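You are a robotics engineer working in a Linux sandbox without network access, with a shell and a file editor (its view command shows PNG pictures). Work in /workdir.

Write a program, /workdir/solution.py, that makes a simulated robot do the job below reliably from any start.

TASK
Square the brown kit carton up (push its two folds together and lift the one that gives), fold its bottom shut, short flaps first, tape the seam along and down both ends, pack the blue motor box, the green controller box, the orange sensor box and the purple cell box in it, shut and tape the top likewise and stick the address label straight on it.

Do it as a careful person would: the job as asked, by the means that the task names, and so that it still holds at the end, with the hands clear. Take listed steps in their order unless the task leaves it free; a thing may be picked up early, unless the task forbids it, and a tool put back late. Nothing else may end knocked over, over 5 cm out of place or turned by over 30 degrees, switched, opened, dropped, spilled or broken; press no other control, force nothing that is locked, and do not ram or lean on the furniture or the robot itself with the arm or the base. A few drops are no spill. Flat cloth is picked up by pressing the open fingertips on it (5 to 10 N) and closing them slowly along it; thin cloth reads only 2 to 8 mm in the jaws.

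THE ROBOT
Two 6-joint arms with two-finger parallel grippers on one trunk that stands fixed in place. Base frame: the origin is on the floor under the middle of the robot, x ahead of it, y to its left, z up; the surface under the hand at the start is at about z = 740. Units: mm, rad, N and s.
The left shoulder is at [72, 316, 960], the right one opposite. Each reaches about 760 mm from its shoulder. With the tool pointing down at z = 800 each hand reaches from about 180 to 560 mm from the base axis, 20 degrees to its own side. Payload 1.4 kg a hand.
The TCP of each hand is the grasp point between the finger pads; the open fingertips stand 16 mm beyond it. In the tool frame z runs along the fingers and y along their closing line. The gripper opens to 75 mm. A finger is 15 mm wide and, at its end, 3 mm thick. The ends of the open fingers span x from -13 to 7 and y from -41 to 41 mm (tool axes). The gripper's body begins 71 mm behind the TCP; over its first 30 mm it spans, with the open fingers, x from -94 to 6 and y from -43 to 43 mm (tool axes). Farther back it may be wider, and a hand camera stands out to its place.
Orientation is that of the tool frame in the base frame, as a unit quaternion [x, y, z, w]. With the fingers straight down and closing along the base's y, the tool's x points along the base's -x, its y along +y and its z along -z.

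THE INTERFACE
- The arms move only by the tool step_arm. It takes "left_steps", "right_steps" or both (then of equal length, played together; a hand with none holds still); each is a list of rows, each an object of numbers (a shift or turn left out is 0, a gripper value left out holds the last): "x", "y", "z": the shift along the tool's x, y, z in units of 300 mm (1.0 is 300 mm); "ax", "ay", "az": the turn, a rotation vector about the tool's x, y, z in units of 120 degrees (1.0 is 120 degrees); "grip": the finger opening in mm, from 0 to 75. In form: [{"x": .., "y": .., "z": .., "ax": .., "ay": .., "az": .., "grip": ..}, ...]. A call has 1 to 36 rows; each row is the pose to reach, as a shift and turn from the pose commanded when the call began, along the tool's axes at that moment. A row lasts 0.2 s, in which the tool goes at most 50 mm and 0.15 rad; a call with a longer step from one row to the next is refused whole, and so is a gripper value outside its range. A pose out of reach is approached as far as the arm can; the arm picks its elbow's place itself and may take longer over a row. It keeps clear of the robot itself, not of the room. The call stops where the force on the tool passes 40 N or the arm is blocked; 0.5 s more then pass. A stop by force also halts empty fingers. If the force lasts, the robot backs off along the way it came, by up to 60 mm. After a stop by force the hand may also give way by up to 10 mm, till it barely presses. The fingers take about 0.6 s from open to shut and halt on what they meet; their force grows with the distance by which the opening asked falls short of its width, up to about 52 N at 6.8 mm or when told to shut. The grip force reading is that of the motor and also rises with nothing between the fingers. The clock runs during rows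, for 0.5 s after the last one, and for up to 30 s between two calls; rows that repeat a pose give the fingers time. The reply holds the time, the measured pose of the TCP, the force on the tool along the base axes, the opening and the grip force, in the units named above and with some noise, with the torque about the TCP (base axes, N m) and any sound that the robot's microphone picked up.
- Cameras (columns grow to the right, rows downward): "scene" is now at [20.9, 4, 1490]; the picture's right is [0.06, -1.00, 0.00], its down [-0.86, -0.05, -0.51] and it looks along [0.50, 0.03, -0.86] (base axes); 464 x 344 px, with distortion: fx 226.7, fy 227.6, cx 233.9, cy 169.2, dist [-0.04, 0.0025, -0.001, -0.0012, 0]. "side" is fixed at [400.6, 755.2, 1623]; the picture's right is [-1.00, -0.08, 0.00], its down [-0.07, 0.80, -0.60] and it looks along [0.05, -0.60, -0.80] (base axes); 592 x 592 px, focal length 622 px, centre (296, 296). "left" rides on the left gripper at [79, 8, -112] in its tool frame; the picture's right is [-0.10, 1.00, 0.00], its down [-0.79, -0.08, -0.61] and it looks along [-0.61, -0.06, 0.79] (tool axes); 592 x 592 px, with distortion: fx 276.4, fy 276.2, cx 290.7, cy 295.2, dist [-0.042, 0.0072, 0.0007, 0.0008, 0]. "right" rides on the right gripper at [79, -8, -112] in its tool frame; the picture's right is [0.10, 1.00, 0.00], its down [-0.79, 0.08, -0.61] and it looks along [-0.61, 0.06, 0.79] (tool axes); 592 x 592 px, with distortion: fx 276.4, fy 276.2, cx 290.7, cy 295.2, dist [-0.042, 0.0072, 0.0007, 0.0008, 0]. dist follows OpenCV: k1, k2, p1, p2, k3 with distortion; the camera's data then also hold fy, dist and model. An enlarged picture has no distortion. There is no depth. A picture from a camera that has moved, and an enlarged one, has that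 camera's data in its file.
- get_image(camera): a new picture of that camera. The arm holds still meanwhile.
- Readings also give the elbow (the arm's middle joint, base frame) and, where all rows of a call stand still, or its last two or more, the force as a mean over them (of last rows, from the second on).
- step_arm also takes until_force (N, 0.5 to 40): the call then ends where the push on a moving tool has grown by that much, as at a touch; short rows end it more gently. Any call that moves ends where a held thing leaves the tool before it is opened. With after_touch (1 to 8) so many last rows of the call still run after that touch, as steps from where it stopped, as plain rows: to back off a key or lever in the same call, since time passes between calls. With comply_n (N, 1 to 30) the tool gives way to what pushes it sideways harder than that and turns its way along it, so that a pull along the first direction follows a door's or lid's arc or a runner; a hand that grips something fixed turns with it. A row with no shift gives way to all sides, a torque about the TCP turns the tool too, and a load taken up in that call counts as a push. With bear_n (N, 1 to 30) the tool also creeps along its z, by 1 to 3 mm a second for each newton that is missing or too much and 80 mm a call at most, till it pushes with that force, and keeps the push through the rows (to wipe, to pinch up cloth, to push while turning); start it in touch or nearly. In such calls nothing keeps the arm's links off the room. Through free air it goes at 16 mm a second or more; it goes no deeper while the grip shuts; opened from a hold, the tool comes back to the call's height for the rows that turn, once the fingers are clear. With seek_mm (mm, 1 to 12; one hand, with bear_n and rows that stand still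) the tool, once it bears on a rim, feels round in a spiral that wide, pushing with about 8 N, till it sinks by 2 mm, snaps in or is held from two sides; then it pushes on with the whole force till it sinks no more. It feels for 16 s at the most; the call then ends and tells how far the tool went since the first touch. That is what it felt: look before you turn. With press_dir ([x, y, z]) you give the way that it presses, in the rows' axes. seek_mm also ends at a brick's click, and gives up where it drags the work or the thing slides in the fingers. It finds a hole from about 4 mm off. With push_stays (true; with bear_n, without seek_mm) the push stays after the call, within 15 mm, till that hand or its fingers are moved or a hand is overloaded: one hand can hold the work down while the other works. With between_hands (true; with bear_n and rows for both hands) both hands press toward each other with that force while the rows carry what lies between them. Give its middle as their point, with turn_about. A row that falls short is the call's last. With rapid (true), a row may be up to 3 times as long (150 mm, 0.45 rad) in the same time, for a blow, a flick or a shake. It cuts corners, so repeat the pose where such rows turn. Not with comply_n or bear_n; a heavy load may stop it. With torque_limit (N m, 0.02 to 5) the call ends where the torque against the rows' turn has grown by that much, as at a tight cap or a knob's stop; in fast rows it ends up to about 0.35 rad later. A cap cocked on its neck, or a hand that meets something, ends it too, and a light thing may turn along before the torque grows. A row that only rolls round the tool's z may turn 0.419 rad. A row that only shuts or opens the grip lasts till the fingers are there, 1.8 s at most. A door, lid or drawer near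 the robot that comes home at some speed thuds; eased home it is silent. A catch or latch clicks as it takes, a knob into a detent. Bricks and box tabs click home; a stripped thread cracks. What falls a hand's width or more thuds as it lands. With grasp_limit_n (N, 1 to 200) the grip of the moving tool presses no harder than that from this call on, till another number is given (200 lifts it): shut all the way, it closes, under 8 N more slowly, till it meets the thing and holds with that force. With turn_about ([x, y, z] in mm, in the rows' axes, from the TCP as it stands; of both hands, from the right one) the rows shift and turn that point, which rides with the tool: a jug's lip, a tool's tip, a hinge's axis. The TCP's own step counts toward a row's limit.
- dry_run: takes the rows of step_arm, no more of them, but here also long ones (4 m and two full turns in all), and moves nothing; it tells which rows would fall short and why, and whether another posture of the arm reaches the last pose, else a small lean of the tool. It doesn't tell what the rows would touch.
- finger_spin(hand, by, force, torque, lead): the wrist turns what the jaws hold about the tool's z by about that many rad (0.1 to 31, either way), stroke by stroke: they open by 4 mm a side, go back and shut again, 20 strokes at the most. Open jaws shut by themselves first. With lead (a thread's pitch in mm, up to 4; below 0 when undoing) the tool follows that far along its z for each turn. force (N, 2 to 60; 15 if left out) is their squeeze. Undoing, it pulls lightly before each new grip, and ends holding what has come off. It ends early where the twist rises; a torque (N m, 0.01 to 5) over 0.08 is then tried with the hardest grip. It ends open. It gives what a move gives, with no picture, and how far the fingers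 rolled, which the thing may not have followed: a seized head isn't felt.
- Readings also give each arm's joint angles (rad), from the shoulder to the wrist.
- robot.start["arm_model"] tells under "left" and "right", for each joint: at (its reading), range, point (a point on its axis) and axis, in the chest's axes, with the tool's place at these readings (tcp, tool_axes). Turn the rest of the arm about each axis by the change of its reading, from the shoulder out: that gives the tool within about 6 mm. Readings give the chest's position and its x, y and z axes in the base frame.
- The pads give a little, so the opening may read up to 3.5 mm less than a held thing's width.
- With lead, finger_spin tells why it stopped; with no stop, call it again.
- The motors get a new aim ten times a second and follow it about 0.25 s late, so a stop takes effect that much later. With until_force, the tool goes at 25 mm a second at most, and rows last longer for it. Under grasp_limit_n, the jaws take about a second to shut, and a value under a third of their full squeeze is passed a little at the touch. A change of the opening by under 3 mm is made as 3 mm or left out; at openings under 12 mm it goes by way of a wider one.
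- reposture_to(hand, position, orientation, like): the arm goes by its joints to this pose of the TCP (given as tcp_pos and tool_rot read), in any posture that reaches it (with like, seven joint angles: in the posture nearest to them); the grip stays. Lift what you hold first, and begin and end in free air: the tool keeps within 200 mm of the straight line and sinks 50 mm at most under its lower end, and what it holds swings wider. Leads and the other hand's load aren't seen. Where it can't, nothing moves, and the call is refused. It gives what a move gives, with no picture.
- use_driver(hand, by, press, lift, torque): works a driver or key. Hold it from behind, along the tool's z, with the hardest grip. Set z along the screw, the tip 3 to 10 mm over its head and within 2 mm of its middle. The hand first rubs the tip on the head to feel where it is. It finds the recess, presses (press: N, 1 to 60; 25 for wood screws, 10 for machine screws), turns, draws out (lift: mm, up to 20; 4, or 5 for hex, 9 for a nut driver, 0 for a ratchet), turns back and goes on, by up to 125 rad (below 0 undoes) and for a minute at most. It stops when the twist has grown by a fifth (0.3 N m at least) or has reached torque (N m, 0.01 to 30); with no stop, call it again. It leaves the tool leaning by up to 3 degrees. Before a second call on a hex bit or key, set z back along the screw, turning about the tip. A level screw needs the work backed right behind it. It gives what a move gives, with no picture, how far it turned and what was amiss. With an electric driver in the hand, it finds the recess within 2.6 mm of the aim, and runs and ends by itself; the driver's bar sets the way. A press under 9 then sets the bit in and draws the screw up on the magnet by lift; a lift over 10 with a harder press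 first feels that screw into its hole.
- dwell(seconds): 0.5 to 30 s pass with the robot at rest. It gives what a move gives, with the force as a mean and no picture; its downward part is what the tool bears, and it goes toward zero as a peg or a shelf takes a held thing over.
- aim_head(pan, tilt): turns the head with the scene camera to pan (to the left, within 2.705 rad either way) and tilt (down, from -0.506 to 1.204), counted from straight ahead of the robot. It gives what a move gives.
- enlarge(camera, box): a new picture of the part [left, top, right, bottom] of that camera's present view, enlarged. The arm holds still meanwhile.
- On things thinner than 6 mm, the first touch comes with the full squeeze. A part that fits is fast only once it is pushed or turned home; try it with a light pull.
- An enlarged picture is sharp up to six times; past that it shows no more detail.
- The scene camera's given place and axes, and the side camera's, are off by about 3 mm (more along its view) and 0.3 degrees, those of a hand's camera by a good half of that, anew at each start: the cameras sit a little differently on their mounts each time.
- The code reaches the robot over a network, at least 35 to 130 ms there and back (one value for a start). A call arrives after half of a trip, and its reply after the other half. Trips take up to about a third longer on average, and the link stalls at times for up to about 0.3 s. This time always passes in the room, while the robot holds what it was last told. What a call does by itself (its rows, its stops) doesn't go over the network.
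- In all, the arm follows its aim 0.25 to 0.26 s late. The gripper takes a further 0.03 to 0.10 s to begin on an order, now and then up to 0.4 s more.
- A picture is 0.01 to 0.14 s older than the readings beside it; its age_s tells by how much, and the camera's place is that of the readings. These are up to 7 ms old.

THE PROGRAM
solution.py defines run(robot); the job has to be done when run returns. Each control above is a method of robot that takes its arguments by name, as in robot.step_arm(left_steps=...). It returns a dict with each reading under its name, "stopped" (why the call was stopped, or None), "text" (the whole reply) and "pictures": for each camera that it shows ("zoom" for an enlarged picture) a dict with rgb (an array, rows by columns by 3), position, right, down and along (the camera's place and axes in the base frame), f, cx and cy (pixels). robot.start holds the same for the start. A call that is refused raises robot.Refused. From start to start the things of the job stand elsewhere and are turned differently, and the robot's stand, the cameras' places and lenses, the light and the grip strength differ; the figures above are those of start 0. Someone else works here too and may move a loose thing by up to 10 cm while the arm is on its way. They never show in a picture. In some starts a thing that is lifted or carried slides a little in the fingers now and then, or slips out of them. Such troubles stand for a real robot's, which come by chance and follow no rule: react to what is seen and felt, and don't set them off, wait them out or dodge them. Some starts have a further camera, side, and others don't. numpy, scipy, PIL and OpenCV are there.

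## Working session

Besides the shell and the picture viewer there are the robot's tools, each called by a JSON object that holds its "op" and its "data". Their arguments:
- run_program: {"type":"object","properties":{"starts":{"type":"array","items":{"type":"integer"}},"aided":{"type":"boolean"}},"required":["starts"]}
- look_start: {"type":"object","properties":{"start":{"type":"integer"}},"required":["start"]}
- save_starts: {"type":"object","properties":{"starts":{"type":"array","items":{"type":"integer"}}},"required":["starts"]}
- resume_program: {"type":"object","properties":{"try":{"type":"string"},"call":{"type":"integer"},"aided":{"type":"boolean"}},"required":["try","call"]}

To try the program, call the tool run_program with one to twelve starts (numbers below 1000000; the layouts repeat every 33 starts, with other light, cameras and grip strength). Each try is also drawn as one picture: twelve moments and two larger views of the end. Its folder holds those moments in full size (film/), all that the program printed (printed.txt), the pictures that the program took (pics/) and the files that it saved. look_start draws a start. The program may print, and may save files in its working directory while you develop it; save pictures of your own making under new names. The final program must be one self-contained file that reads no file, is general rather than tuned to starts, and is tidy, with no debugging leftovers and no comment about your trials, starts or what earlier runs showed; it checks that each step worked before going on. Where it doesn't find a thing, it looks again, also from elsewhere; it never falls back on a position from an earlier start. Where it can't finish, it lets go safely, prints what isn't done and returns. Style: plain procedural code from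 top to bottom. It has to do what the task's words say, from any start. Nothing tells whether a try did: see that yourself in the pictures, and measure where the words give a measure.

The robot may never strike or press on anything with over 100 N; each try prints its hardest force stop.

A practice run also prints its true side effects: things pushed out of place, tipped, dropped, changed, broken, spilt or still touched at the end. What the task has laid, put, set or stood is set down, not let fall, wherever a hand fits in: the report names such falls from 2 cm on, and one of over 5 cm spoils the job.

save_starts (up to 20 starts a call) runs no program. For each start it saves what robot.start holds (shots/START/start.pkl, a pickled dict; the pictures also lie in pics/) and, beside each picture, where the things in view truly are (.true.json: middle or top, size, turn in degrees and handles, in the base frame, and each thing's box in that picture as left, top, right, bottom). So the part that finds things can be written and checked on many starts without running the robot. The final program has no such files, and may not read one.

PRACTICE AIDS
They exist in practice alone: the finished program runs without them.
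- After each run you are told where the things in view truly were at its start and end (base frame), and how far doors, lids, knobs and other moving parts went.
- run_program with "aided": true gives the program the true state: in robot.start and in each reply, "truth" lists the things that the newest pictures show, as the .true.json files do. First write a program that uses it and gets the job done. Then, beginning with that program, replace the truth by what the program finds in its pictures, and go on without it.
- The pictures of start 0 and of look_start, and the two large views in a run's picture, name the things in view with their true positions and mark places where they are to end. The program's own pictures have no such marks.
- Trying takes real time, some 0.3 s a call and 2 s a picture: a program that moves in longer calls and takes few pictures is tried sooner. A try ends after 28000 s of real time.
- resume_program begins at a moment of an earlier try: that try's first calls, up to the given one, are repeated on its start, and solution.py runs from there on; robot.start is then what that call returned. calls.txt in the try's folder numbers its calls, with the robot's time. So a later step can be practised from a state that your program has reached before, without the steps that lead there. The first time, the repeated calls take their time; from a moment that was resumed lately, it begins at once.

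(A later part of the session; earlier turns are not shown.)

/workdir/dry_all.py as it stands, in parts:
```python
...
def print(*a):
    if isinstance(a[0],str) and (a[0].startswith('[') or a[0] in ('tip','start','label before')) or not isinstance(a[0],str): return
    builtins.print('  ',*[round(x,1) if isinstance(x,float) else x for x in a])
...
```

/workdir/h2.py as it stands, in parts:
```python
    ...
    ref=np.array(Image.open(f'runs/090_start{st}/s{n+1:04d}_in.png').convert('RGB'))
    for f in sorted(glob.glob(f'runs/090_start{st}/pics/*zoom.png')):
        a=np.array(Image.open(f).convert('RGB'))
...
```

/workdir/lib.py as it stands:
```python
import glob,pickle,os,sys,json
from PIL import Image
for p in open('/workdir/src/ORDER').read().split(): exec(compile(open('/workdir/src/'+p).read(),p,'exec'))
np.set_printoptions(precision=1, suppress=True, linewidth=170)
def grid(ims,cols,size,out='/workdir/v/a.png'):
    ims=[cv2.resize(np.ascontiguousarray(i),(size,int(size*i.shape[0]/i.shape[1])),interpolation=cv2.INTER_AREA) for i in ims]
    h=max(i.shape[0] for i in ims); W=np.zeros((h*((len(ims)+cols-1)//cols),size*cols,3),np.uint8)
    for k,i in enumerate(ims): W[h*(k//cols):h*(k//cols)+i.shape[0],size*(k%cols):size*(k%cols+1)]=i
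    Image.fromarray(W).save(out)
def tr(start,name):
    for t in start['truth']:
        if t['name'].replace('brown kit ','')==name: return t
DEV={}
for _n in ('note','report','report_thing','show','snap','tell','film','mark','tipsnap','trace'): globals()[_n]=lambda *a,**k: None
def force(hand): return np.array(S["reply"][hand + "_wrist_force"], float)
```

View /workdir/runs/104_start330/film.png

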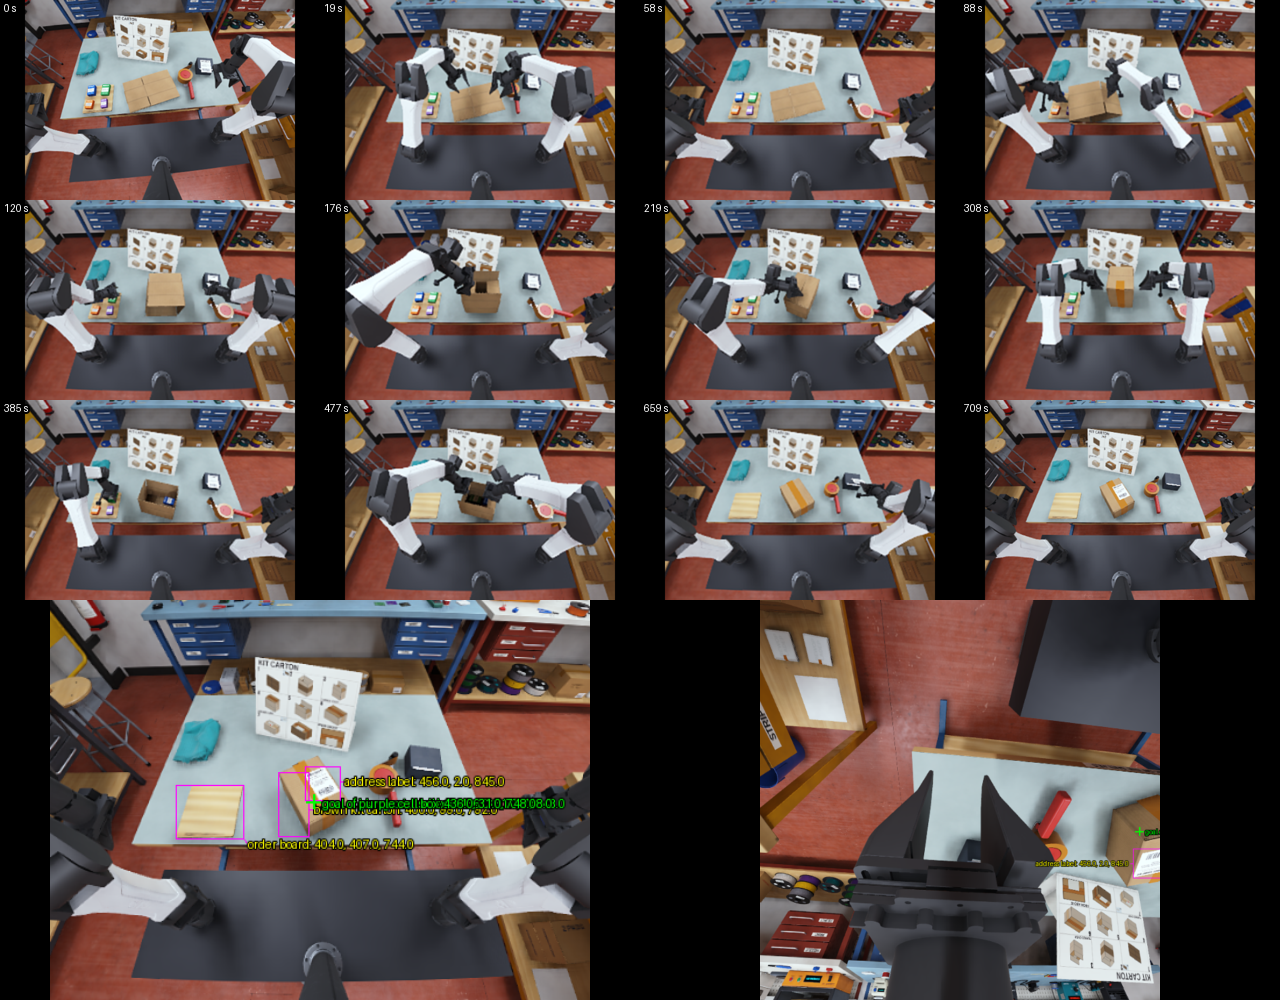

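```bash
cd /workdir && ls runs/104_start330/pics | wc -l; ls runs/104_start330/pics | grep png | tail -12; tail -12 runs/104_start330/calls.txt | cut -c1-160; cat src/tape.py
```

```text
186
411_zoom.png
413_zoom.png
414_zoom.png
416_right.png
426_right.png
428_zoom.png
438_zoom.png
440_zoom.png
450_zoom.png
451_zoom.png
470_zoom.png
471_zoom.png
413 676.2 s step_arm
414 677.2 s step_arm
415 678.6 s step_arm
416 683.2 s step_arm
417 691.1 s step_arm
418 699.0 s step_arm
419 702.6 s step_arm
420 703.4 s step_arm
421 704.8 s step_arm
422 708.5 s step_arm
423 708.6 s enlarge
424 708.8 s enlarge


# ---------------------------------------------------------------- the tape gun

GUN_HOLD = pose([-196, 33.5, -4], tool_axes(vec(0.2, 0, -0.98), X))
GUN_BALLS = np.array([[0, 0, z, 14] for z in (-13, 13)] + [[x, 33.5, 0, 18] for x in (-235, -260, -285)] + [[-32, 14, 0, 28]]
                     + [[-107 + 28 * math.cos(a), 58.5 + 28 * math.sin(a), z, 27] for a in range(6) for z in (-5, 5)], float)
GUN_WEIGHT, ROLLER, HANDLE = (4.4, (-112, 42, -3)), 12.0, 22.0


def gun_ease(ways, hold, but="easel"):
    """How much room the gun, and the hand that holds it so, have at some poses."""
    balls = np.vstack([np.column_stack([at(G, GUN_BALLS[:, :3]), GUN_BALLS[:, 3]]) for G in ways])
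    but = ("gun", "table", but)
    return min(distance(balls, blocks_but(but)), ease_of({"right": [G @ hold for G in ways]}, 40, but))


def carry_hold(ways):
    """A hold from above, the other way round than for taping, that the arm can keep through these poses of the gun."""
    holds = [pose([back, 33.5, -4], rot(Y, -lean) @ tool_axes(-Z, -X)) for back, lean in ((-202, 20), (-199, 30), (-208, 10))]
    return easiest(holds, lambda hold: gun_ease(ways, hold), 8)


def gun_way(A, B):
    """Poses of the gun on a low way from one place to another, round the feeder."""
    A, B = (G @ pose(ROLL) for G in (A, B))
    ways = []
    for t, turn, ahead in itertools.product((0.5, 0.2, 0.8), (0.5, 0.2, 0.8), (0, -30, -60)):
        middle = pose(blend(A, B, t)[:3, 3] + ahead * X, blend(A, B, turn)[:3, :3])
        ways.append([shifted(blend(P, Q, k), 24 * Z) @ pose(-ROLL) for P, Q in ((A, middle), (middle, B)) for k in (0, 0.33, 0.67, 1)])
    return easiest(ways, lambda way: carry_hold(way)[0], 8)


def gun_rest():
    """A place for the gun well out of the carton's way, and turned so that the hand can take it the way it tapes."""
    y, z = S["places"]["label"][1, 3], S["places"]["gun"][2, 3]
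    places = [pose([S["edge"] + ahead, y + aside, z], rot(Z, yaw)) @ pose(-ROLL)
              for aside in range(-40, 201, 30) for ahead in (60, 45, 80, 110) for yaw in (72, 60, 84, 48)]

    def ease(G):
        return min(gun_ease([G, shifted(G, 60 * Z)], GUN_HOLD), carry_hold([G])[0])

    roomy = list(itertools.islice((G for G in places if ease(G) > 10), 10)) or [easiest(places, ease)[1]]
    return easiest(roomy, lambda G: gun_way(S["places"]["gun"], G)[0], 6)[1]


def take_gun(hold):
    """Grips the gun's handle; gives the tool's pose in the gun's frame, or None if the gun has been moved or was missed."""
    travel({"right": shifted(S["places"]["gun"] @ hold, 60 * Z)}, grips={"right": 50}, hold=1)
    if look_closely("right", "gun") > 18:
        return None
    T = S["places"]["gun"] @ hold
    move({"right": [shifted(T, 35 * Z), T]}, speed=100)
    settle({"right": T}); show('at gun',['right'])
    if where("right")[2, 3] < T[2, 3] + 8:
        move({}, grips={"right": 0}, grasp_limit_n=200); show('gripped',['right'])
    if not has_gun():
        move({}, grips={"right": 50})
        move({"right": shifted(T, 60 * Z)})
        return None
    S.setdefault("home", S["places"]["gun"])
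    hold = inv(S["places"]["gun"]) @ where("right")
    hold[1, 3] = GUN_HOLD[1, 3]
    del S["things"]["gun"]
    holding("right", inv(hold), GUN_BALLS, *GUN_WEIGHT)
    return hold


def has_gun():
    return abs(width("right") - HANDLE) < 4


def lay_gun(G, hold):
    """Lowers the gun onto the table and lets go of it."""
    if has_gun():
        move({"right": shifted(G @ hold, 1 * Z)}, speed=70)
        settle({"right": G @ hold}, 2.5, 1); show('laid',['right'])
    S["load"], S["held"] = {}, {}
    move({}, grips={"right": 50})
    move({"right": shifted(G @ hold, 60 * Z)})
    it_is("gun", G)


def bring_gun(place):
    """Carries the gun, just clear of the top, to the place that a function gives."""
    for _ in range(6):
        goal = place()
        way = gun_way(S["places"]["gun"], goal)[1]; print('gun to',table_numbers(goal))
        hold = take_gun(carry_hold(way)[1])
        if hold is None:
            continue
        move({"right": [G @ hold for G in way]}, speed=130)
        lay_gun(goal, hold)
        if look_closely("right", "gun") < 18:
            return
    raise Trouble("I can't move the tape gun")


def gun_home():
    """Where the gun was taken from, or as near to that as other things now allow."""
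    shifts = sorted(itertools.product(range(-24, 25, 12), repeat=2), key=np.linalg.norm)
    return easiest([shifted(S["home"], (a, b, 0)) for a, b in shifts], lambda G: carry_hold([G])[0], 8)[1]


def core_in_hand(hold):
    """The pose of the roll's red core in the tool's frame as the hand's camera shows it, or None; it can slide only between the jaws' faces."""
    pic, core = picture("right"), pose(ROLL + 27.5 * Z, rot(X, 90))
    red = hued(pic, 1, 10, 0.1)
    red -= 0.3 * (1 - np.abs(red)) * np.clip(colours(pic)[2] / 60 - 1, 0, 1)
    parts = [(at(inv(core), corners), red) for corners in (CORNERS * (64.5, 10, 15.5) + (-234.5, 33.5, 0), disc(ROLL, 36.5, [27.5]))]
    T, pixels = match(pic, [where("right") @ inv(hold) @ core @ pose(0 * Z, rot(Z, turn)) for turn in (0, -8, 8)], parts, 3)
    print('in hand', table_numbers(inv(core) @ hold @ inv(where("right")) @ T), share_of(red, pixels))
    return inv(where("right")) @ T if share_of(red, pixels) > 0.3 else None


def hold_now(hold, first):
    """The hold on the gun, allowing for how far it has slid since it was first seen in the hand, and whether that is little."""
    now = core_in_hand(hold)
    if first is None or now is None:
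        return hold, has_gun()
    along, across, _ = (inv(first) @ now)[:3, 3]
    far, turn = math.hypot(along, across), rotvec(first[:3, :3].T @ now[:3, :3])[2]
    slid = pose([along, across, 0], spin(turn * Z * (far > 18 and abs(turn) > 0.12))) if far > 4 else np.eye(4)
    return hold @ first @ inv(first @ slid), has_gun() and abs(along) < 12 and abs(across) < 5


# ---------------------------------------------------------------- taping

END = HALF[0] + ROLLER
LEGS = {"bottom up": -58.0, "upright": -49.0}


def gun_on(o, u, w, along, up, lean):
    """The gun's pose with its roller so far toward the robot from the seam's middle and so high, and its handle leaning back."""
    x = -(rot(w, -lean) @ Z)
    return pose(o - along * u + (2 + up) * Z, np.column_stack([x, np.cross(-w, x), -w]))


def sealing_ease(stance, x):
    (o, u, w), down = mouth(stance, x), LEGS[stance]
    stops = ((-END - 28, -45, 3, 0), (-END, down, 3, 6), (-END, 20, 7, 0), (END + 14, 14, 47, 0), (END, down, 47, -6), (END + 40, -30, 38, 0))
    ways = [gun_on(o, u, w, *stop[:3]) for stop in stops]
    pressed = [pressing("right", G @ GUN_HOLD, -stop[3] * u + 4 * Z, inv(GUN_HOLD)[:3, 3]) for G, stop in zip(ways, stops)]
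    return min(long_flaps_ease(stance, x), gun_ease(ways, GUN_HOLD, "carton"), 120 * reach_margin("right", pressed))


def tape_seam(taken, first):
    """Rolls tape up the far end, along the seam and down the near end, and cuts it, while the left fingers hold the carton down.
    Tells whether the tape was heard to unroll at the far end; if not, none is laid."""
    (o, u, w), down = mouth(*S["carton"]), LEGS[S["carton"][0]]
    axes, trim, finger, hold = np.column_stack([-u, -w, Z]), np.zeros(3), where("left"), hold_now(taken, first)[0]

    def roll(stops, free=(), within=6.0, speed=70):
        """Goes by stops (along, up, lean, push along, push up), and makes up for what the roller lags on the free axes.
        Gives where the roller has come to."""
        for _ in range(3):
            tools = [gun_on(o, u, w, *s[:3]) @ hold for s in stops]
            stopped = move({"right": [pressing("right", T, axes @ (trim + (s[3], 0, s[4])), inv(hold)[:3, 3]) for T, s in zip(tools, stops)],
                            "left": [pressing("left", finger, 0.8 * s[3] * u - 20 * Z, EDGE, HOLD_DOWN) for s in stops]}, speed=speed, turn=0.5)
            if not has_gun():
                raise Trouble("the tape gun has slipped out of the hand")
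            stops = stops[-1:]
            if stopped:
                print('STOPPED',stopped)
                for hand in HANDS:
                    start_afresh(hand)
                continue
            print(f"[{DEV['n']}] {np.array(stops[0])} at {((G:=where('right')@inv(hold))[:3,3]-o-2*Z)@axes} lean {math.degrees(math.atan2(G[:3,0]@u,-G[2,0])):.0f} roll {math.degrees(math.asin(G[2,2])):.0f} trim {trim} F {force('right')@axes} L {(at(where('left'),EDGE)-o-2*Z)@axes} apart {between(*(arm_balls(h,where(h),width(h)) for h in HANDS)):.0f}",[l for l in S['reply']['text'].split('\n') if 'hear' in l])
            if not free:
                break
            lag, need = shortfall("right", tools[-1], inv(hold)[:3, 3], axes[:, free].T)
            trim[list(free)] = np.clip(trim[list(free)] + 0.7 * need, -2.5, 2.5)
            if np.abs(lag).max() < within:
                break
        return ((where("right") @ inv(hold))[:3, 3] - o - 2 * Z) @ axes

    for press in (6, 7.5, 9):
        S["heard"] = ""
        roll([(-END - 28, -45, 3, 0, 0), (-END - 14, down, 3, 0, 0)], (1, 2), speed=120)
        roll([(-END, down, 3, 0, 0), (-END, down, 3, press, 0)])
        wall = roll([(-END, -18, 3, press, 0.8)], (1, 2), 10)[0]
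        o -= max(0, wall + END - 3) * u
        if "rip" in S["heard"]:
            break
    else:
        roll([(-END - 30, -20, 3, 0, 0)], speed=120)
        return False
    for inward in (26, 45):
        roll([(-END, -8, 4, 2, 0.8), (-END + 3, 20, 7, 0.8, 0.8), (-END + inward, 20, 10, 0.8, 0)], (0, 1, 2), 9)
        trim[2] = 0
        if roll([(-END + inward, ROLLER, 10, 0.8, -8)], (0, 1), 10)[2] > -5:
            break
        trim[:] = 0
    roll([(-30, ROLLER, 10, 0.8, -8)], (0, 1), 10); film('mid',o,400)
    hold, trim[0] = hold_now(taken, first)[0], min(0, trim[0])
    finger = finger_across(o, u, w, -48, 0, along=10)
    move({"left": [where("left"), shifted(where("left"), 18 * Z), shifted(finger, 18 * Z), finger]}, speed=120)
    finger = where("left")
    roll([(-30, ROLLER, 10, 0.8, -8)])
    roll([(50, ROLLER, 15, 0.8, -8), (END - 37, ROLLER, 30, 0.8, -7)], (0, 1), 10)
    roll([(END - 24, ROLLER, 35, 0.5, -2), (END - 14, ROLLER + 6, 40, 0.5, 0), (END + 14, ROLLER + 2, 47, 0.5, 0), (END + 14, -22, 47, 0, -0.5)], (0, 1, 2), 8)
    trim[0] = 0
    roll([(END, -22, 47, 0, 0), (END, -22, 47, -6, 0)])
    roll([(END, down, 47, -6, -0.8)], (1, 2), 10); film('down',o-END*u,400)
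    S["heard"] = ""
    for lean in (41, 37, 33, 28):
        roll([(END, down, lean, -5, 0)])
        if "snap" in S["heard"]:
            break
    trim[:] = 0
    roll([(END + 4, down, 38, 0, 0), (END + 40, -30, 38, 0, 0), (END + 40, 45, 28, 0, 0)], speed=120); film('off',o,400)
    return True


def return_gun(hold):
    """Takes the gun back to where it lay. If its head has sunk in the jaws, that is set down first, and the handle lowered round it."""
    rest, level = S["places"]["gun"], pose(hold[:3, 3], GUN_HOLD[:3, :3])
    if has_gun():
        holding("right", inv(hold), GUN_BALLS, *GUN_WEIGHT)
        sunk = max(0.0, math.degrees(rotvec(level[:3, :3] @ hold[:3, :3].T)[1]))
        tilted = [turned(rest, at(rest, [ROLLER, 0, -26]), rest[:3, 1], sunk * k) for k in np.linspace(1, 0, 2 + int(sunk / 10))[:-1]]
        way = [pose(at(G, hold[:3, 3]), (rest @ level)[:3, :3]) for G in tilted]
        travel({"right": shifted(way[0], 70 * Z)})
        if sunk > 8:
            move({"right": way}, speed=70); show('pivoted',['right']); film('pivoted',rest[:3,3],500)
    lay_gun(rest, level)


def lift_gun(goal):
    """Takes the gun up and to a pose, anew if it slides in the jaws on the way; gives the hold on it and how it was first seen in the hand."""
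    for _ in range(8):
        if gun_ease([S["places"]["gun"], shifted(S["places"]["gun"], 60 * Z)], GUN_HOLD) < -5:
            bring_gun(gun_rest)
        taken = take_gun(GUN_HOLD)
        if taken is None:
            continue
        first = core_in_hand(taken)
        move({"right": shifted(S["places"]["gun"] @ taken, 70 * Z)}, speed=100)
        hold, firm = hold_now(taken, first)
        if firm:
            travel({"right": goal @ hold}, hold=2)
            hold, firm = hold_now(taken, first)
        if firm:
            return taken, first
        return_gun(hold)
        look_closely("right", "gun")
    raise Trouble("I can't take the tape gun")


def seal(end):
    """Folds the long flaps and tapes them down. Tells whether they stay down with the tape over both ends."""
    stance = S["carton"][0]
    for _ in range(4):
        bring_carton(lambda x: sealing_ease(stance, x), (430, 415, 445, 400, 460), (-22, -28, -15))
        travel(pushing(on_long_flaps(*mouth(*S["carton"]), -28), 0, 40), grips={"left": 0, "right": 70})
        if carton_stayed():
            break
    if not fold_long_flaps(end):
        return False
    mark('long%d' % end)
    o, u, w = mouth(*S["carton"])
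    taken, first = lift_gun(shifted(gun_on(o, u, w, -END - 30, -20, 3), -60 * w))
    caught = tape_seam(taken, first)
    move({"left": [where("left"), shifted(where("left"), 65 * Z)]}, speed=120)
    travel({"left": PARK["left"]})
    return_gun(hold_now(taken, first)[0])
    find_carton(folds=[folded(LONG_FLAPS, end, 50)])
    return caught and S["flaps"]["front", end] == 90


def shut(end):
    """Folds an end shut, short flaps first, and tapes it. Short flaps that stand in the long ones' way are folded again for longer."""
    for seconds in (10, 16, 24, 30, 30):
        if long_flaps_stand():
            if not fold_short_flaps(end, seconds):
                continue
            mark('short%d' % end)
        if seal(end):
            return
    raise Trouble("the flaps don't stay shut")
```

```bash
cd /workdir && cat > ends.py <<'EOF'
"""ends.py RUN: last close-ups of each try."""
import sys,glob
from lib import *
ims=[]
for d in sorted(glob.glob(f'runs/{sys.argv[1]}_start*')):
    p=sorted(glob.glob(d+'/pics/*zoom.png'),key=lambda f:int(os.path.basename(f).split('_')[0]))[-1]
    im=np.array(Image.open(p).convert('RGB')); cv2.putText(im,d.split('start')[1],(5,25),0,0.9,(255,0,0),2); ims.append(im)
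grid(ims,4,400)
EOF
python3 ends.py 104
```

```text
(no output)
```

View /workdir/v/a.png

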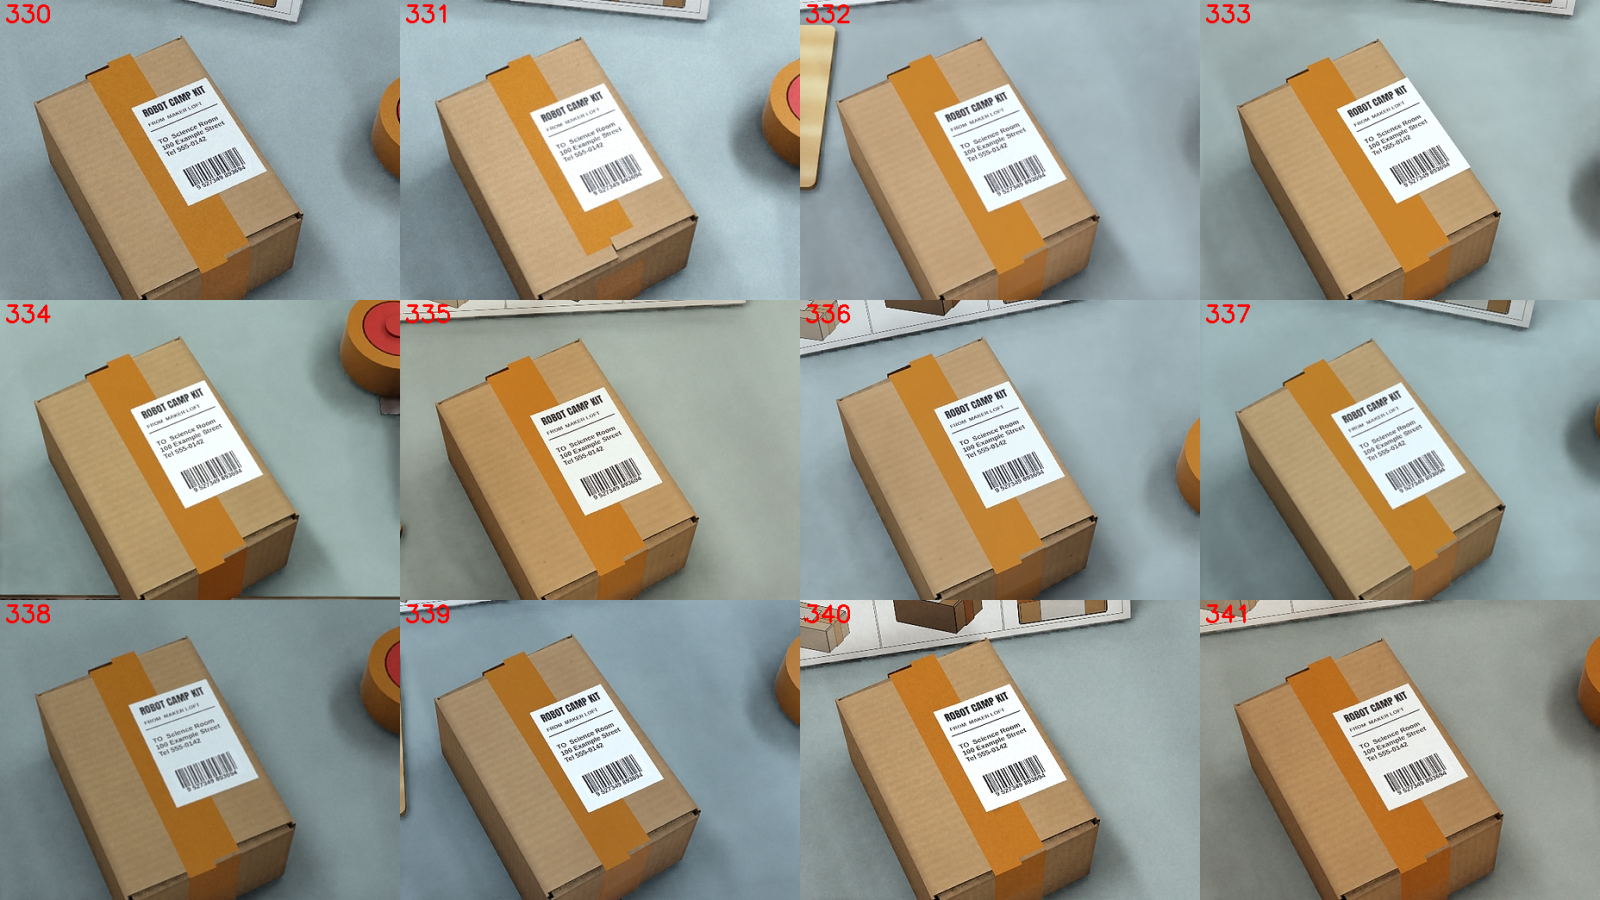

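```bash
cd /workdir && python3 - <<'EOF'
from lib import *
ims=[]
for s in (331,333):
    d=f'runs/104_start{s}'
    ps=sorted(glob.glob(d+'/pics/*zoom.png'),key=lambda f:int(os.path.basename(f).split('_')[0]))
    for p in ps[-1:]:
        im=np.array(Image.open(p).convert('RGB')); print(p,im.shape); ims.append(cv2.resize(im,None,fx=2,fy=2,interpolation=cv2.INTER_CUBIC))
grid(ims,2,800)
EOF
grep -n "" runs/104_start331/calls.txt | head -3; ls runs/104_start331/pics | grep png | tr '\n' ' '
```

```text
runs/104_start331/pics/484_zoom.png (348, 464, 3)
runs/104_start333/pics/494_zoom.png (348, 464, 3)
1:1 3.7 s step_arm
2:2 4.8 s aim_head
3:3 4.9 s get_image
000_left.png 000_right.png 000_scene.png 000_side.png 003_scene.png 004_zoom.png 007_left.png 008_right.png 012_left.png 013_right.png 015_left.png 016_right.png 020_left.png 021_right.png 024_left.png 025_right.png 029_zoom.png 030_zoom.png 032_zoom.png 033_zoom.png 035_zoom.png 036_zoom.png 038_zoom.png 039_zoom.png 042_zoom.png 043_zoom.png 045_zoom.png 046_zoom.png 047_scene.png 049_right.png 061_right.png 064_zoom.png 066_zoom.png 079_zoom.png 081_zoom.png 102_zoom.png 106_zoom.png 117_zoom.png 119_zoom.png 139_zoom.png 142_zoom.png 150_zoom.png 152_zoom.png 174_right.png 178_right.png 181_right.png 184_right.png 185_right.png 196_right.png 209_right.png 219_zoom.png 221_zoom.png 231_zoom.png 234_zoom.png 243_zoom.png 246_zoom.png 256_zoom.png 259_left.png 265_zoom.png 276_zoom.png 278_left.png 284_zoom.png 294_zoom.png 296_left.png 304_zoom.png 314_zoom.png 317_left.png 323_zoom.png 334_zoom.png 336_zoom.png 354_zoom.png 356_zoom.png 365_zoom.png 368_zoom.png 385_right.png 389_right.png 392_right.png 395_right.png 396_right.png 404_right.png 417_right.png 426_zoom.png 428_zoom.png 429_zoom.png 432_right.png 441_right.png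 443_zoom.png 453_zoom.png 455_zoom.png 464_zoom.png 465_zoom.png 483_zoom.png 484_zoom.png 
```

View /workdir/v/a.png

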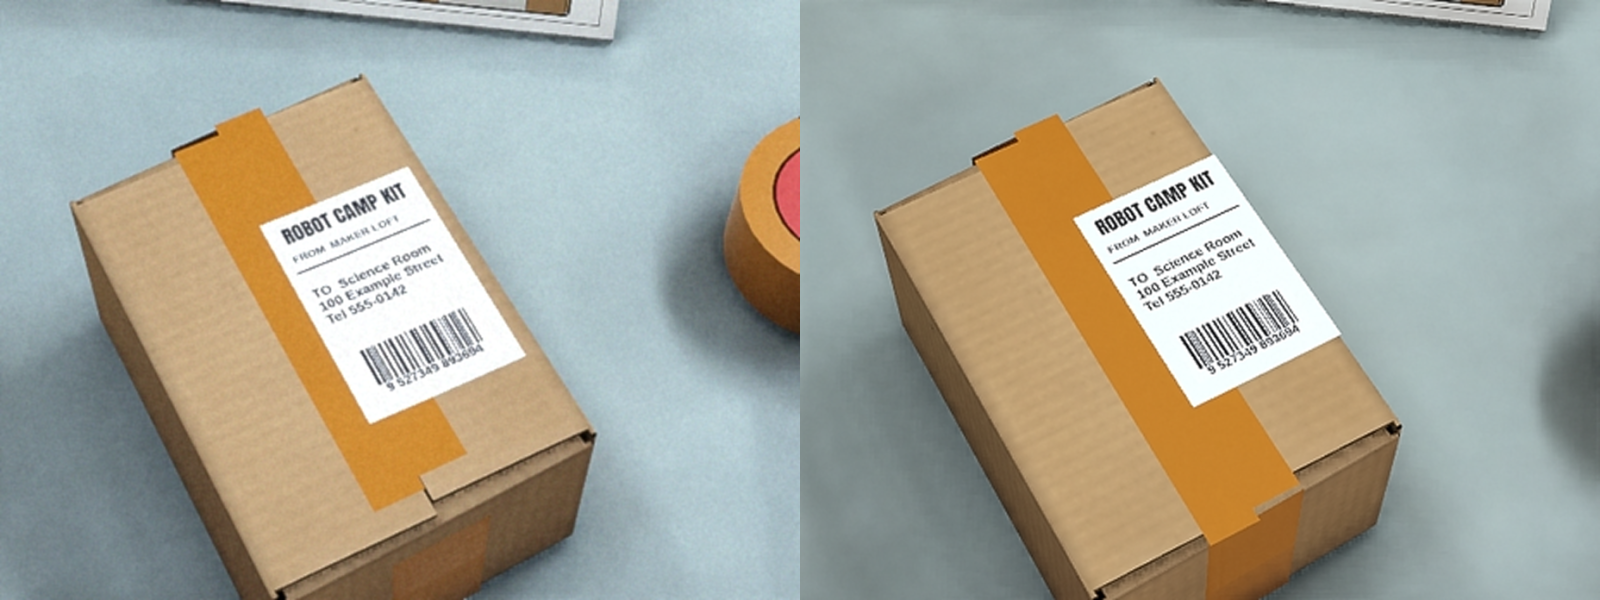

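```bash
cd /workdir && python3 - <<'EOF'
from lib import *
ims=[]
d='runs/104_start331/pics/'
for n in ('219_zoom','221_zoom','234_zoom','246_zoom','336_zoom','395_right','396_right','404_right','417_right','426_zoom','429_zoom','455_zoom'):
    im=np.array(Image.open(d+n+'.png').convert('RGB')); cv2.putText(im,n,(5,25),0,0.9,(255,0,0),2); ims.append(im)
grid(ims,4,400)
EOF
awk '$1>=335 && $1<=392' runs/104_start331/calls.txt | tr '\n' ';'; echo; awk '$1>=322 && $1<=380' runs/104_start330/calls.txt | tr '\n' ';'
```

```text
335 553.0 s step_arm;336 554.2 s step_arm;337 555.1 s step_arm;338 556.3 s step_arm;339 559.7 s step_arm;340 562.1 s step_arm;341 564.7 s step_arm;342 566.9 s step_arm;343 567.0 s get_image;344 568.5 s step_arm;345 569.3 s step_arm;346 570.2 s step_arm;347 570.3 s get_image;348 572.0 s step_arm;349 572.0 s get_image;350 576.1 s step_arm;351 579.6 s step_arm;352 579.7 s get_image;353 580.0 s get_image;354 581.7 s step_arm;355 583.6 s step_arm;356 584.8 s step_arm;357 587.4 s step_arm;358 588.2 s step_arm;359 589.8 s step_arm;360 591.4 s step_arm;361 591.5 s get_image;362 594.4 s step_arm;363 596.8 s step_arm;364 600.2 s step_arm;365 603.4 s step_arm;366 605.0 s step_arm;367 606.2 s step_arm;368 607.2 s step_arm;369 608.2 s step_arm;370 610.4 s step_arm;371 612.5 s step_arm;372 615.6 s step_arm;373 615.6 s get_image;374 620.0 s step_arm;375 622.4 s step_arm;376 623.9 s step_arm;377 624.7 s step_arm;378 626.0 s step_arm;379 626.9 s step_arm;380 631.3 s step_arm;381 632.0 s step_arm;382 632.1 s enlarge;383 633.0 s step_arm;384 633.1 s enlarge;385 633.2 s enlarge;386 636.3 s step_arm;387 636.4 s get_image;388 638.0 s step_arm;389 638.7 s step_arm;390 640.2 s step_arm;391 644.5 s step_arm;392 645.5 s step_arm;
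322 537.0 s step_arm;323 538.4 s step_arm;324 542.2 s step_arm;325 544.8 s step_arm;326 547.5 s step_arm;327 549.6 s step_arm;328 549.7 s get_image;329 551.3 s step_arm;330 552.1 s step_arm;331 553.2 s step_arm;332 553.3 s get_image;333 555.0 s step_arm;334 555.0 s get_image;335 558.6 s step_arm;336 561.9 s step_arm;337 562.0 s get_image;338 562.4 s get_image;339 564.0 s step_arm;340 565.8 s step_arm;341 567.0 s step_arm;342 569.6 s step_arm;343 570.4 s step_arm;344 572.2 s step_arm;345 573.8 s step_arm;346 574.6 s step_arm;347 574.7 s get_image;348 577.8 s step_arm;349 580.2 s step_arm;350 583.6 s step_arm;351 587.1 s step_arm;352 588.0 s step_arm;353 589.4 s step_arm;354 590.6 s step_arm;355 591.6 s step_arm;356 594.1 s step_arm;357 596.3 s step_arm;358 599.1 s step_arm;359 599.2 s get_image;360 603.3 s step_arm;361 605.7 s step_arm;362 607.3 s step_arm;363 608.1 s step_arm;364 609.4 s step_arm;365 610.4 s step_arm;366 614.5 s step_arm;367 614.5 s enlarge;368 615.5 s step_arm;369 615.5 s enlarge;370 615.7 s enlarge;371 618.8 s step_arm;372 618.8 s get_image;373 620.5 s step_arm;374 621.2 s step_arm;375 622.2 s step_arm;376 626.2 s step_arm;377 627.2 s step_arm;378 628.0 s step_arm;379 628.8 s step_arm;380 629.7 s step_arm;
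```

View /workdir/v/a.png

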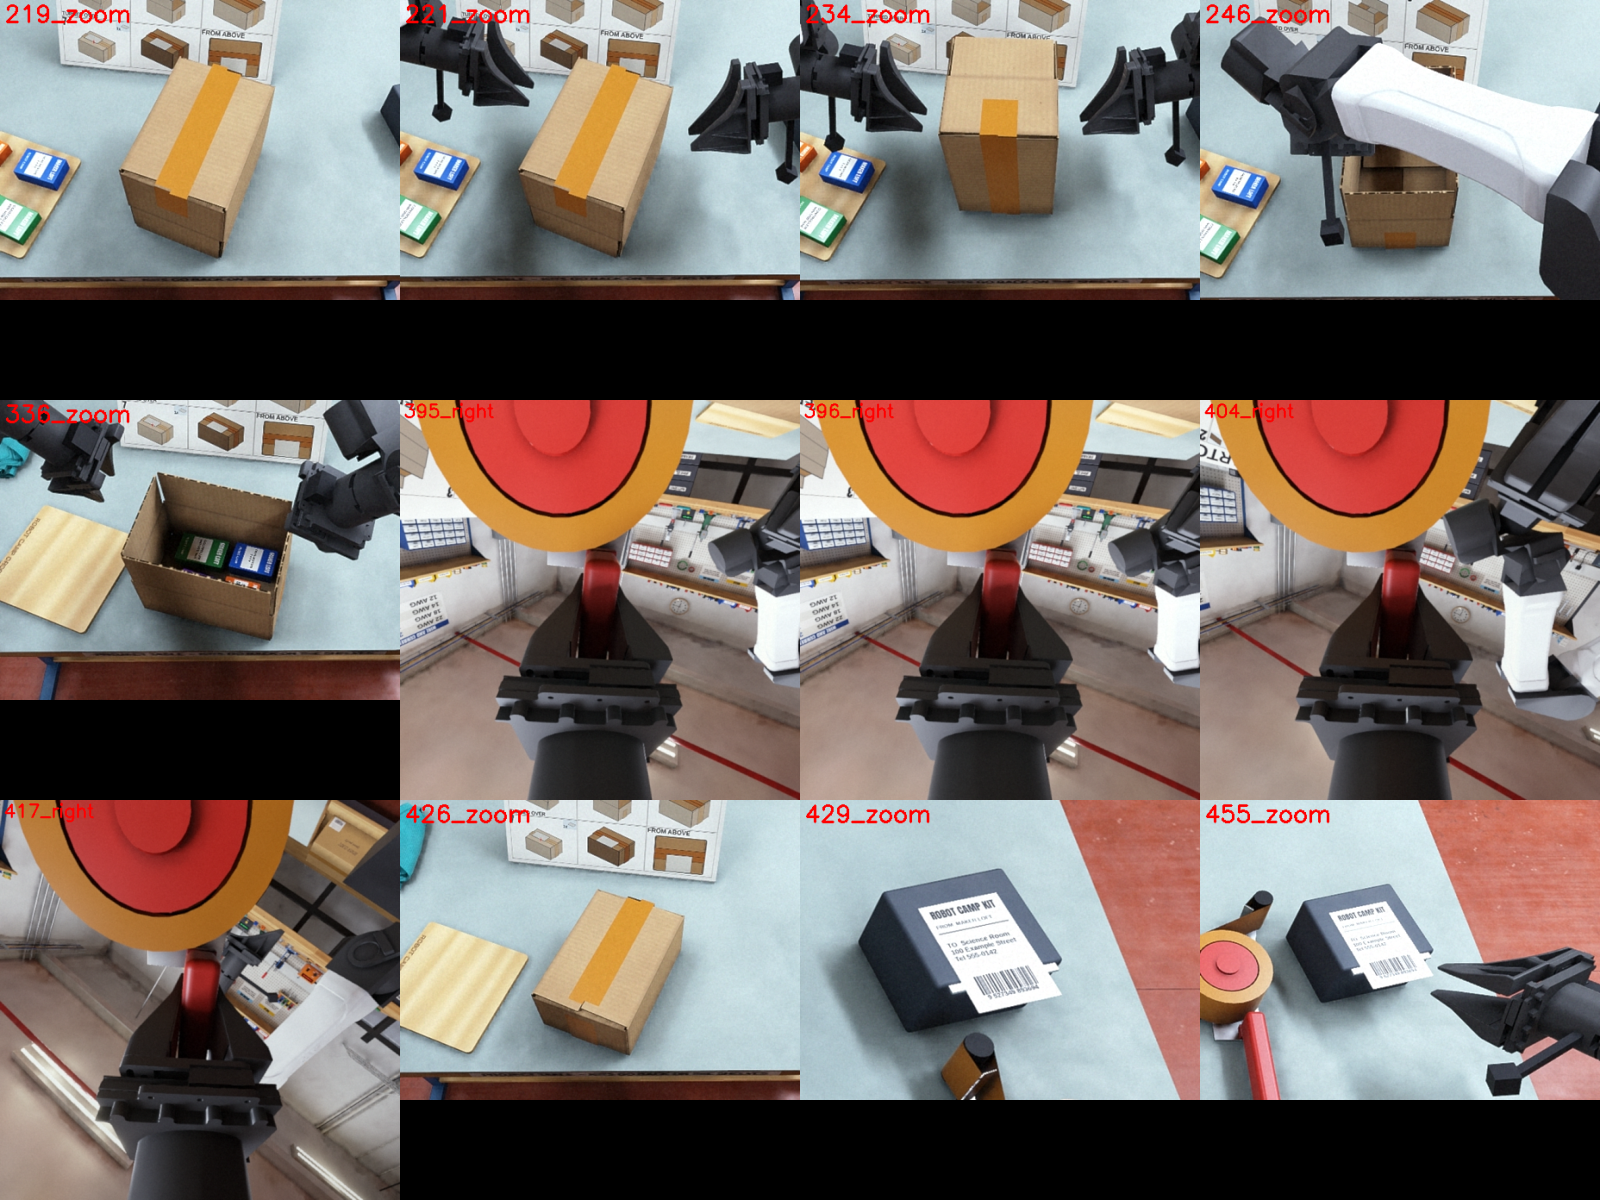

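```bash
cd /workdir && ls runs | cut -d_ -f1 | uniq -c | tail -22 | tr '\n' ' '; echo; ls runs/099_start300 | head -80 | tr '\n' ' '; echo; grep -n "" runs/099_start300/out.txt | sed -n '/long1/,/step6/p' | cut -c1-220
```

```text
      1 083       1 084       1 085       1 086       1 087       1 088       1 089      12 090      12 091       1 092      12 093      12 094       1 095       1 096       1 097       1 098      12 099       1 100       1 101       1 102       1 103      12 104 
ls: cannot access 'runs/099_start300': No such file or directory
grep: runs/099_start300/out.txt: No such file or directory
```

```bash
cd /workdir && cat src/flaps.py; cat k5.py | head -40; cat exp/full.py; cat mk.py
```

```text
# ---------------------------------------------------------------- folding flaps

HOLD_DOWN, GRIPPING = 121.0, -12.0


def on_flap(hinge, inward, angle, R, radius=None):
    """A fingertip on the outside of a flap that is folded in by an angle: the tool's pose, and the ways into and along the flap."""
    a = math.radians(angle)
    along, into = math.cos(a) * Z + math.sin(a) * inward, math.cos(a) * inward - math.sin(a) * Z
    radius = radius or np.interp(angle, (-45, 0, 35, 60, 90), (75, 57, 62, 60, 54))
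    return tip_pose(hinge + radius * along - np.interp(angle, (110, 165), (4, 11)) * into, R), np.array([into, along])


def on_short_flaps(o, u, w, angle):
    return {h: on_flap(o - SIDE[h] * (LONG + CARD) / 2 * u - CARD * Z + 12 * w, SIDE[h] * u, angle,
                       from_side(h, u, np.interp(angle, (110, 165), (30, 11)), 12)) for h in HANDS}


def on_long_flaps(o, u, w, angle):
    R = {"left": rot(Z, 25) @ from_side("left", -w, 55, 0), "right": from_side("right", -w, 50, 0)}
    return {h: on_flap(o - 10 * u + SIDE[h] * (SHORT + CARD) / 2 * w, -SIDE[h] * w, angle, R[h]) for h in HANDS}


def pushing(step, push=0.0, up=0.0):
    return {h: pressing(h, shifted(T, up * Z), push * ways[0]) for h, (T, ways) in step.items()}


def shortfall(hand, T, tip, ways):
    """How far a point of the tool lags behind its place along some ways, in mm and as the pushes in N that would make up for it."""
    lag = ways @ (at(T, tip) - at(where(hand), tip))
    softness = np.array([ways @ (at(pressing(hand, T, way, tip), tip) - at(T, tip)) for way in ways])
    return lag, np.linalg.solve(softness.T, lag)


def fold(step, angles, push, trim=None):
    """Both hands fold their flaps in, equally hard and as hard as the creases turn out to need; gives that push, or None if they stick.
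    With a trim the fingertips are aimed so much farther up their flaps, and a flap counts as stuck once one of them slides down it."""
    slip = dict.fromkeys(HANDS, 0.5)
    for angle in angles:
        share = min(1.0, angle / 15)
        for _ in range(4):
            if move({h: pressing(h, shifted(T, (trim[h] if trim else 0) * ways[1]), vec(share * push, share * slip[h]) @ ways)
                     for h, (T, ways) in step(angle).items()}, speed=110):
                return None
            lags = {h: shortfall(h, T, TIP, ways) for h, (T, ways) in step(angle).items()}
            if DEV.get('film')==2: snap('s','side',vec(420,0,900),420)
            tell('%d %.1f '%(angle,push)+str({h[0]:(lags[h][0].round().tolist(),round(float(slip[h]),1)) for h in HANDS}))
            if angle < 19:
                break
            if push == 13 and sum(lag[0] for lag, _ in lags.values()) > 22:
                return None
            if trim and angle < 60 and max(lag[1] for lag, _ in lags.values()) > 11:
                return None
            push = float(np.clip(push + 0.4 * sum(need[0] for _, need in lags.values()), 3, 13))
            slip = {h: np.clip(slip[h] + 0.6 * lags[h][1][1], -2, 3) for h in HANDS}
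            if max(lag.max() for lag, _ in lags.values()) < (8 if angle < 80 else 12):
                break
    return push


def short_flaps_ease(stance, x):
    steps = [(on_short_flaps(*mouth(stance, x), angle), *how) for angle, *how in ((-35, 0, 50), (-35, 0, 0), (20, 7, 0), (86, 7, 0), (150, 6, 0), (60, 0, 70))]
    return ease_of(by_hand([pushing(step, 0, up) for step, _, up in steps]), 40, pressed=by_hand([pushing(*step) for step in steps]))


def fold_short_flaps(end, seconds):
    """Folds both short flaps well past level and holds them there, so that they spring back to level. Tells whether they went in."""
    stance = S["carton"][0]
    bring_carton(lambda x: short_flaps_ease(stance, x), (410, 390, 430, 370, 450), (-90, -80, -100, -110))
    frame = mouth(*S["carton"])

    def step(angle):
        return on_short_flaps(*frame, angle)

    travel(pushing(step(-35), 0, 50), grips={h: 40 for h in HANDS})
    if not carton_stayed():
        return False
    together([pushing(step(-35)), pushing(step(-12))], speed=100)
    push = fold(step, (6, 20, 35, 50), 5.5)
    if push:
        together([pushing(step(42)), pushing(step(20))], speed=110)
        move({}, grips={h: 0 for h in HANDS})
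        push = fold(step, (50, 68, 86, 105, 125), push)
    if push:
        together([pushing(step(angle), push) for angle in (138, 150)], speed=110); film('deep')
        call("dwell", seconds=seconds)
        together([pushing(step(138)), pushing(step(120)), pushing(step(95)), pushing(step(60), 0, 20), pushing(step(60), 0, 70)], speed=120)
        S["flaps"].update(folded(SHORT_FLAPS, end, 92))
    else:
        back_off()
    find_carton(folds=[] if push else [folded(SHORT_FLAPS, end, 45)]); film('short')
    return bool(push)


def finger_across(o, u, w, beyond, push, up=0.0, along=-45.0, roll=0.0):
    """The left fingers lying nearly flat over the left long flap, their tips so far beyond the seam; they slide easily unless rolled."""
    T = tip_pose(o + along * u - beyond * w + (2 + up) * Z, rot(Z, 25) @ from_side("left", -w, 70, 0) @ rot(Z, roll), EDGE)
    return pressing("left", T, -push * Z, EDGE, HOLD_DOWN)


def long_flaps_ease(stance, x):
    frame = mouth(stance, x)
    steps = [(on_long_flaps(*frame, angle), *how) for angle, *how in ((-28, 0, 40), (-28, 0, 0), (18, 10, 0), (90, 10, 0))]
    keys, pressed = by_hand([pushing(step, 0, up) for step, _, up in steps]), by_hand([pushing(*step) for step in steps])
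    keys["left"].append(finger_across(*frame, -48, 0, 0, 10))
    pressed["left"] += [finger_across(*frame, 24, 20, roll=GRIPPING), finger_across(*frame, -48, 20, 0, 10)]
    return ease_of(keys, 70, pressed=pressed)


def level_fingers(step):
    """Loads the long flaps a little, anew till both fingertips have the same leverage on them, as the carton is pushed over otherwise.
    Gives the trim for that, or None if a hand is stopped."""
    trim = {"left": 0.0, "right": -4.0}
    for first in (-28, 6, 6):
        together([{h: shifted(T, trim[h] * ways[1]) for h, (T, ways) in step(angle).items()} for angle in (first, -10)], speed=100)
        if not fold(step, (6, 18), 7.4, trim):
            return None
        high = {h: -shortfall(h, T, TIP, ways)[0][1] for h, (T, ways) in step(18).items()}
        if abs(high["left"] - high["right"]) < 3.5:
            break
        trim = {h: np.clip(trim[h] + 2 - high[h], -16, 12) for h in HANDS}; print('trim', trim)
    return trim


def fold_long_flaps(end):
    """Folds both long flaps down; the left fingers end across the seam and hold them there. Tells whether that worked."""
    o, u, w = mouth(*S["carton"])

    def step(angle):
        return on_long_flaps(o, u, w, angle)

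    if long_flaps_stand():
        trim = level_fingers(step)
        push = trim and fold(step, (30,), 6.9, trim)
    else:
        together([pushing(step(angle)) for angle in (-28, 0, 30)], speed=100)
        trim, push = None, 4.0
    if push:
        S["flaps"].update(folded(LONG_FLAPS, end, 50))
        push = fold(step, (43, 58, 74, 90), push, trim)
    aside = on_flap(o + 40 * u - (SHORT + CARD) / 2 * w, w, 90, step(90)["right"][0][:3, :3], 50)[0]
    held = (push and not move({"left": finger_across(o, u, w, -28, push + 4), "right": pressing("right", aside, -(push + 2) * Z)}, speed=80)
            and not move({"left": [finger_across(o, u, w, -14, push - 1, 9), finger_across(o, u, w, 24, min(4, push - 3), 17),
                                   finger_across(o, u, w, 24, min(4, push - 3), 17, roll=GRIPPING),
                                   finger_across(o, u, w, 24, min(20, 2 * push + 4), roll=GRIPPING)]}, speed=80))
    tip = at(where("left"), EDGE) - o; show('both'); print('tip',tip@u,tip@w,tip[2])
    if not held or tip @ w > -7 or tip[2] > 12:
        back_off()
        find_carton(folds=[folded(LONG_FLAPS, end, angle) for angle in (0, 20, 50)])
        return False
    T = where("right")
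    move({"right": [T, shifted(T, 25 * Z - 25 * w), shifted(T, 70 * Z - 110 * w)]}, speed=150)
    S["flaps"].update(folded(WALLS, end, 90))
    carton_is(*S["carton"])
    return True
from lay import *
import re
for f in sorted(glob.glob(f'runs/{sys.argv[1]}_*/')):
    rows={r['n']:r for r in map(json.loads,open(f+'rec.jsonl'))}
    txt=open(f+'out.txt').read()
    for m in re.finditer(r'mark long(-?1) call (\d+)',txt):
        L=re.findall(r'\[(\d+)\] \[([^\]]*)\] at \[([^\]]*)\].*? L \[([^\]]*)\] apart \d+ (.*)',txt[m.end():m.end()+9000])
        L=[(int(n),*[np.array(v.split(),float) for v in (a,b,c)],h) for n,a,b,c,h in L]
        k=next(i for i,l in enumerate(L) if l[1][3]>3); j=next(i for i,l in enumerate(L) if l[1][1]>0); e=next(i for i,l in enumerate(L) if l[1][3]<-3)
        car=lambda n: next((np.array(t['centre']) for t in rows[n]['truth'] if t['name']=='brown kit carton'),np.full(3,np.nan))
        r=rows[L[k-1][0]]['left']; T=np.array(r['T'])
        print(f[-4:-1],m.group(1).rjust(2),'roller',L[k][2][0],L[j-1][2][0],'L',L[k-1][3],(L[k][3]-L[k-1][3])[:2],'F',r['F'],'lean %.0f'%math.degrees(math.acos(-T[2,2])),'carton',(car(L[j-1][0])-car(L[k-1][0]))[:2],'| near',L[e][2][0],L[e+1][2][0],(L[e][3]-L[e-1][3])[:2],(car(L[e+3][0])-car(L[e-1][0]))[:2])
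def run(robot):
    begin(robot); DEV['film']=True
    work()
#!/usr/bin/env python3
"""mk.py exp.py [try mark]: builds solution.py from src parts + an experiment; with a mark, embeds the saved state as BLOB."""
import sys, glob, base64, zlib, pickle, os
parts = [p for p in open('/workdir/src/ORDER').read().split()]
txt = ''.join(open('/workdir/src/' + p).read() for p in parts)
txt += open('/workdir/src/dev.py').read() + '\n' + open('/workdir/exp/common.py').read()
blobs = {}
for run, name in zip(sys.argv[2::2], sys.argv[3::2]):
    d = glob.glob(f'/workdir/runs/{run}*')[0]
    raw = open(glob.glob(d + f'/**/mark_{name}.pkl', recursive=True)[0], 'rb').read()
    print('resume', os.path.basename(d), 'call', pickle.loads(raw)[0])
    blobs[int(d.split('start')[-1].split('_')[0])] = base64.b64encode(zlib.compress(raw))
txt += f'\nBLOB = {blobs!r}\n'
txt += '\n' + open(sys.argv[1]).read()
compile(txt, 'solution.py', 'exec')
open('/workdir/solution.py', 'w').write(txt)
```

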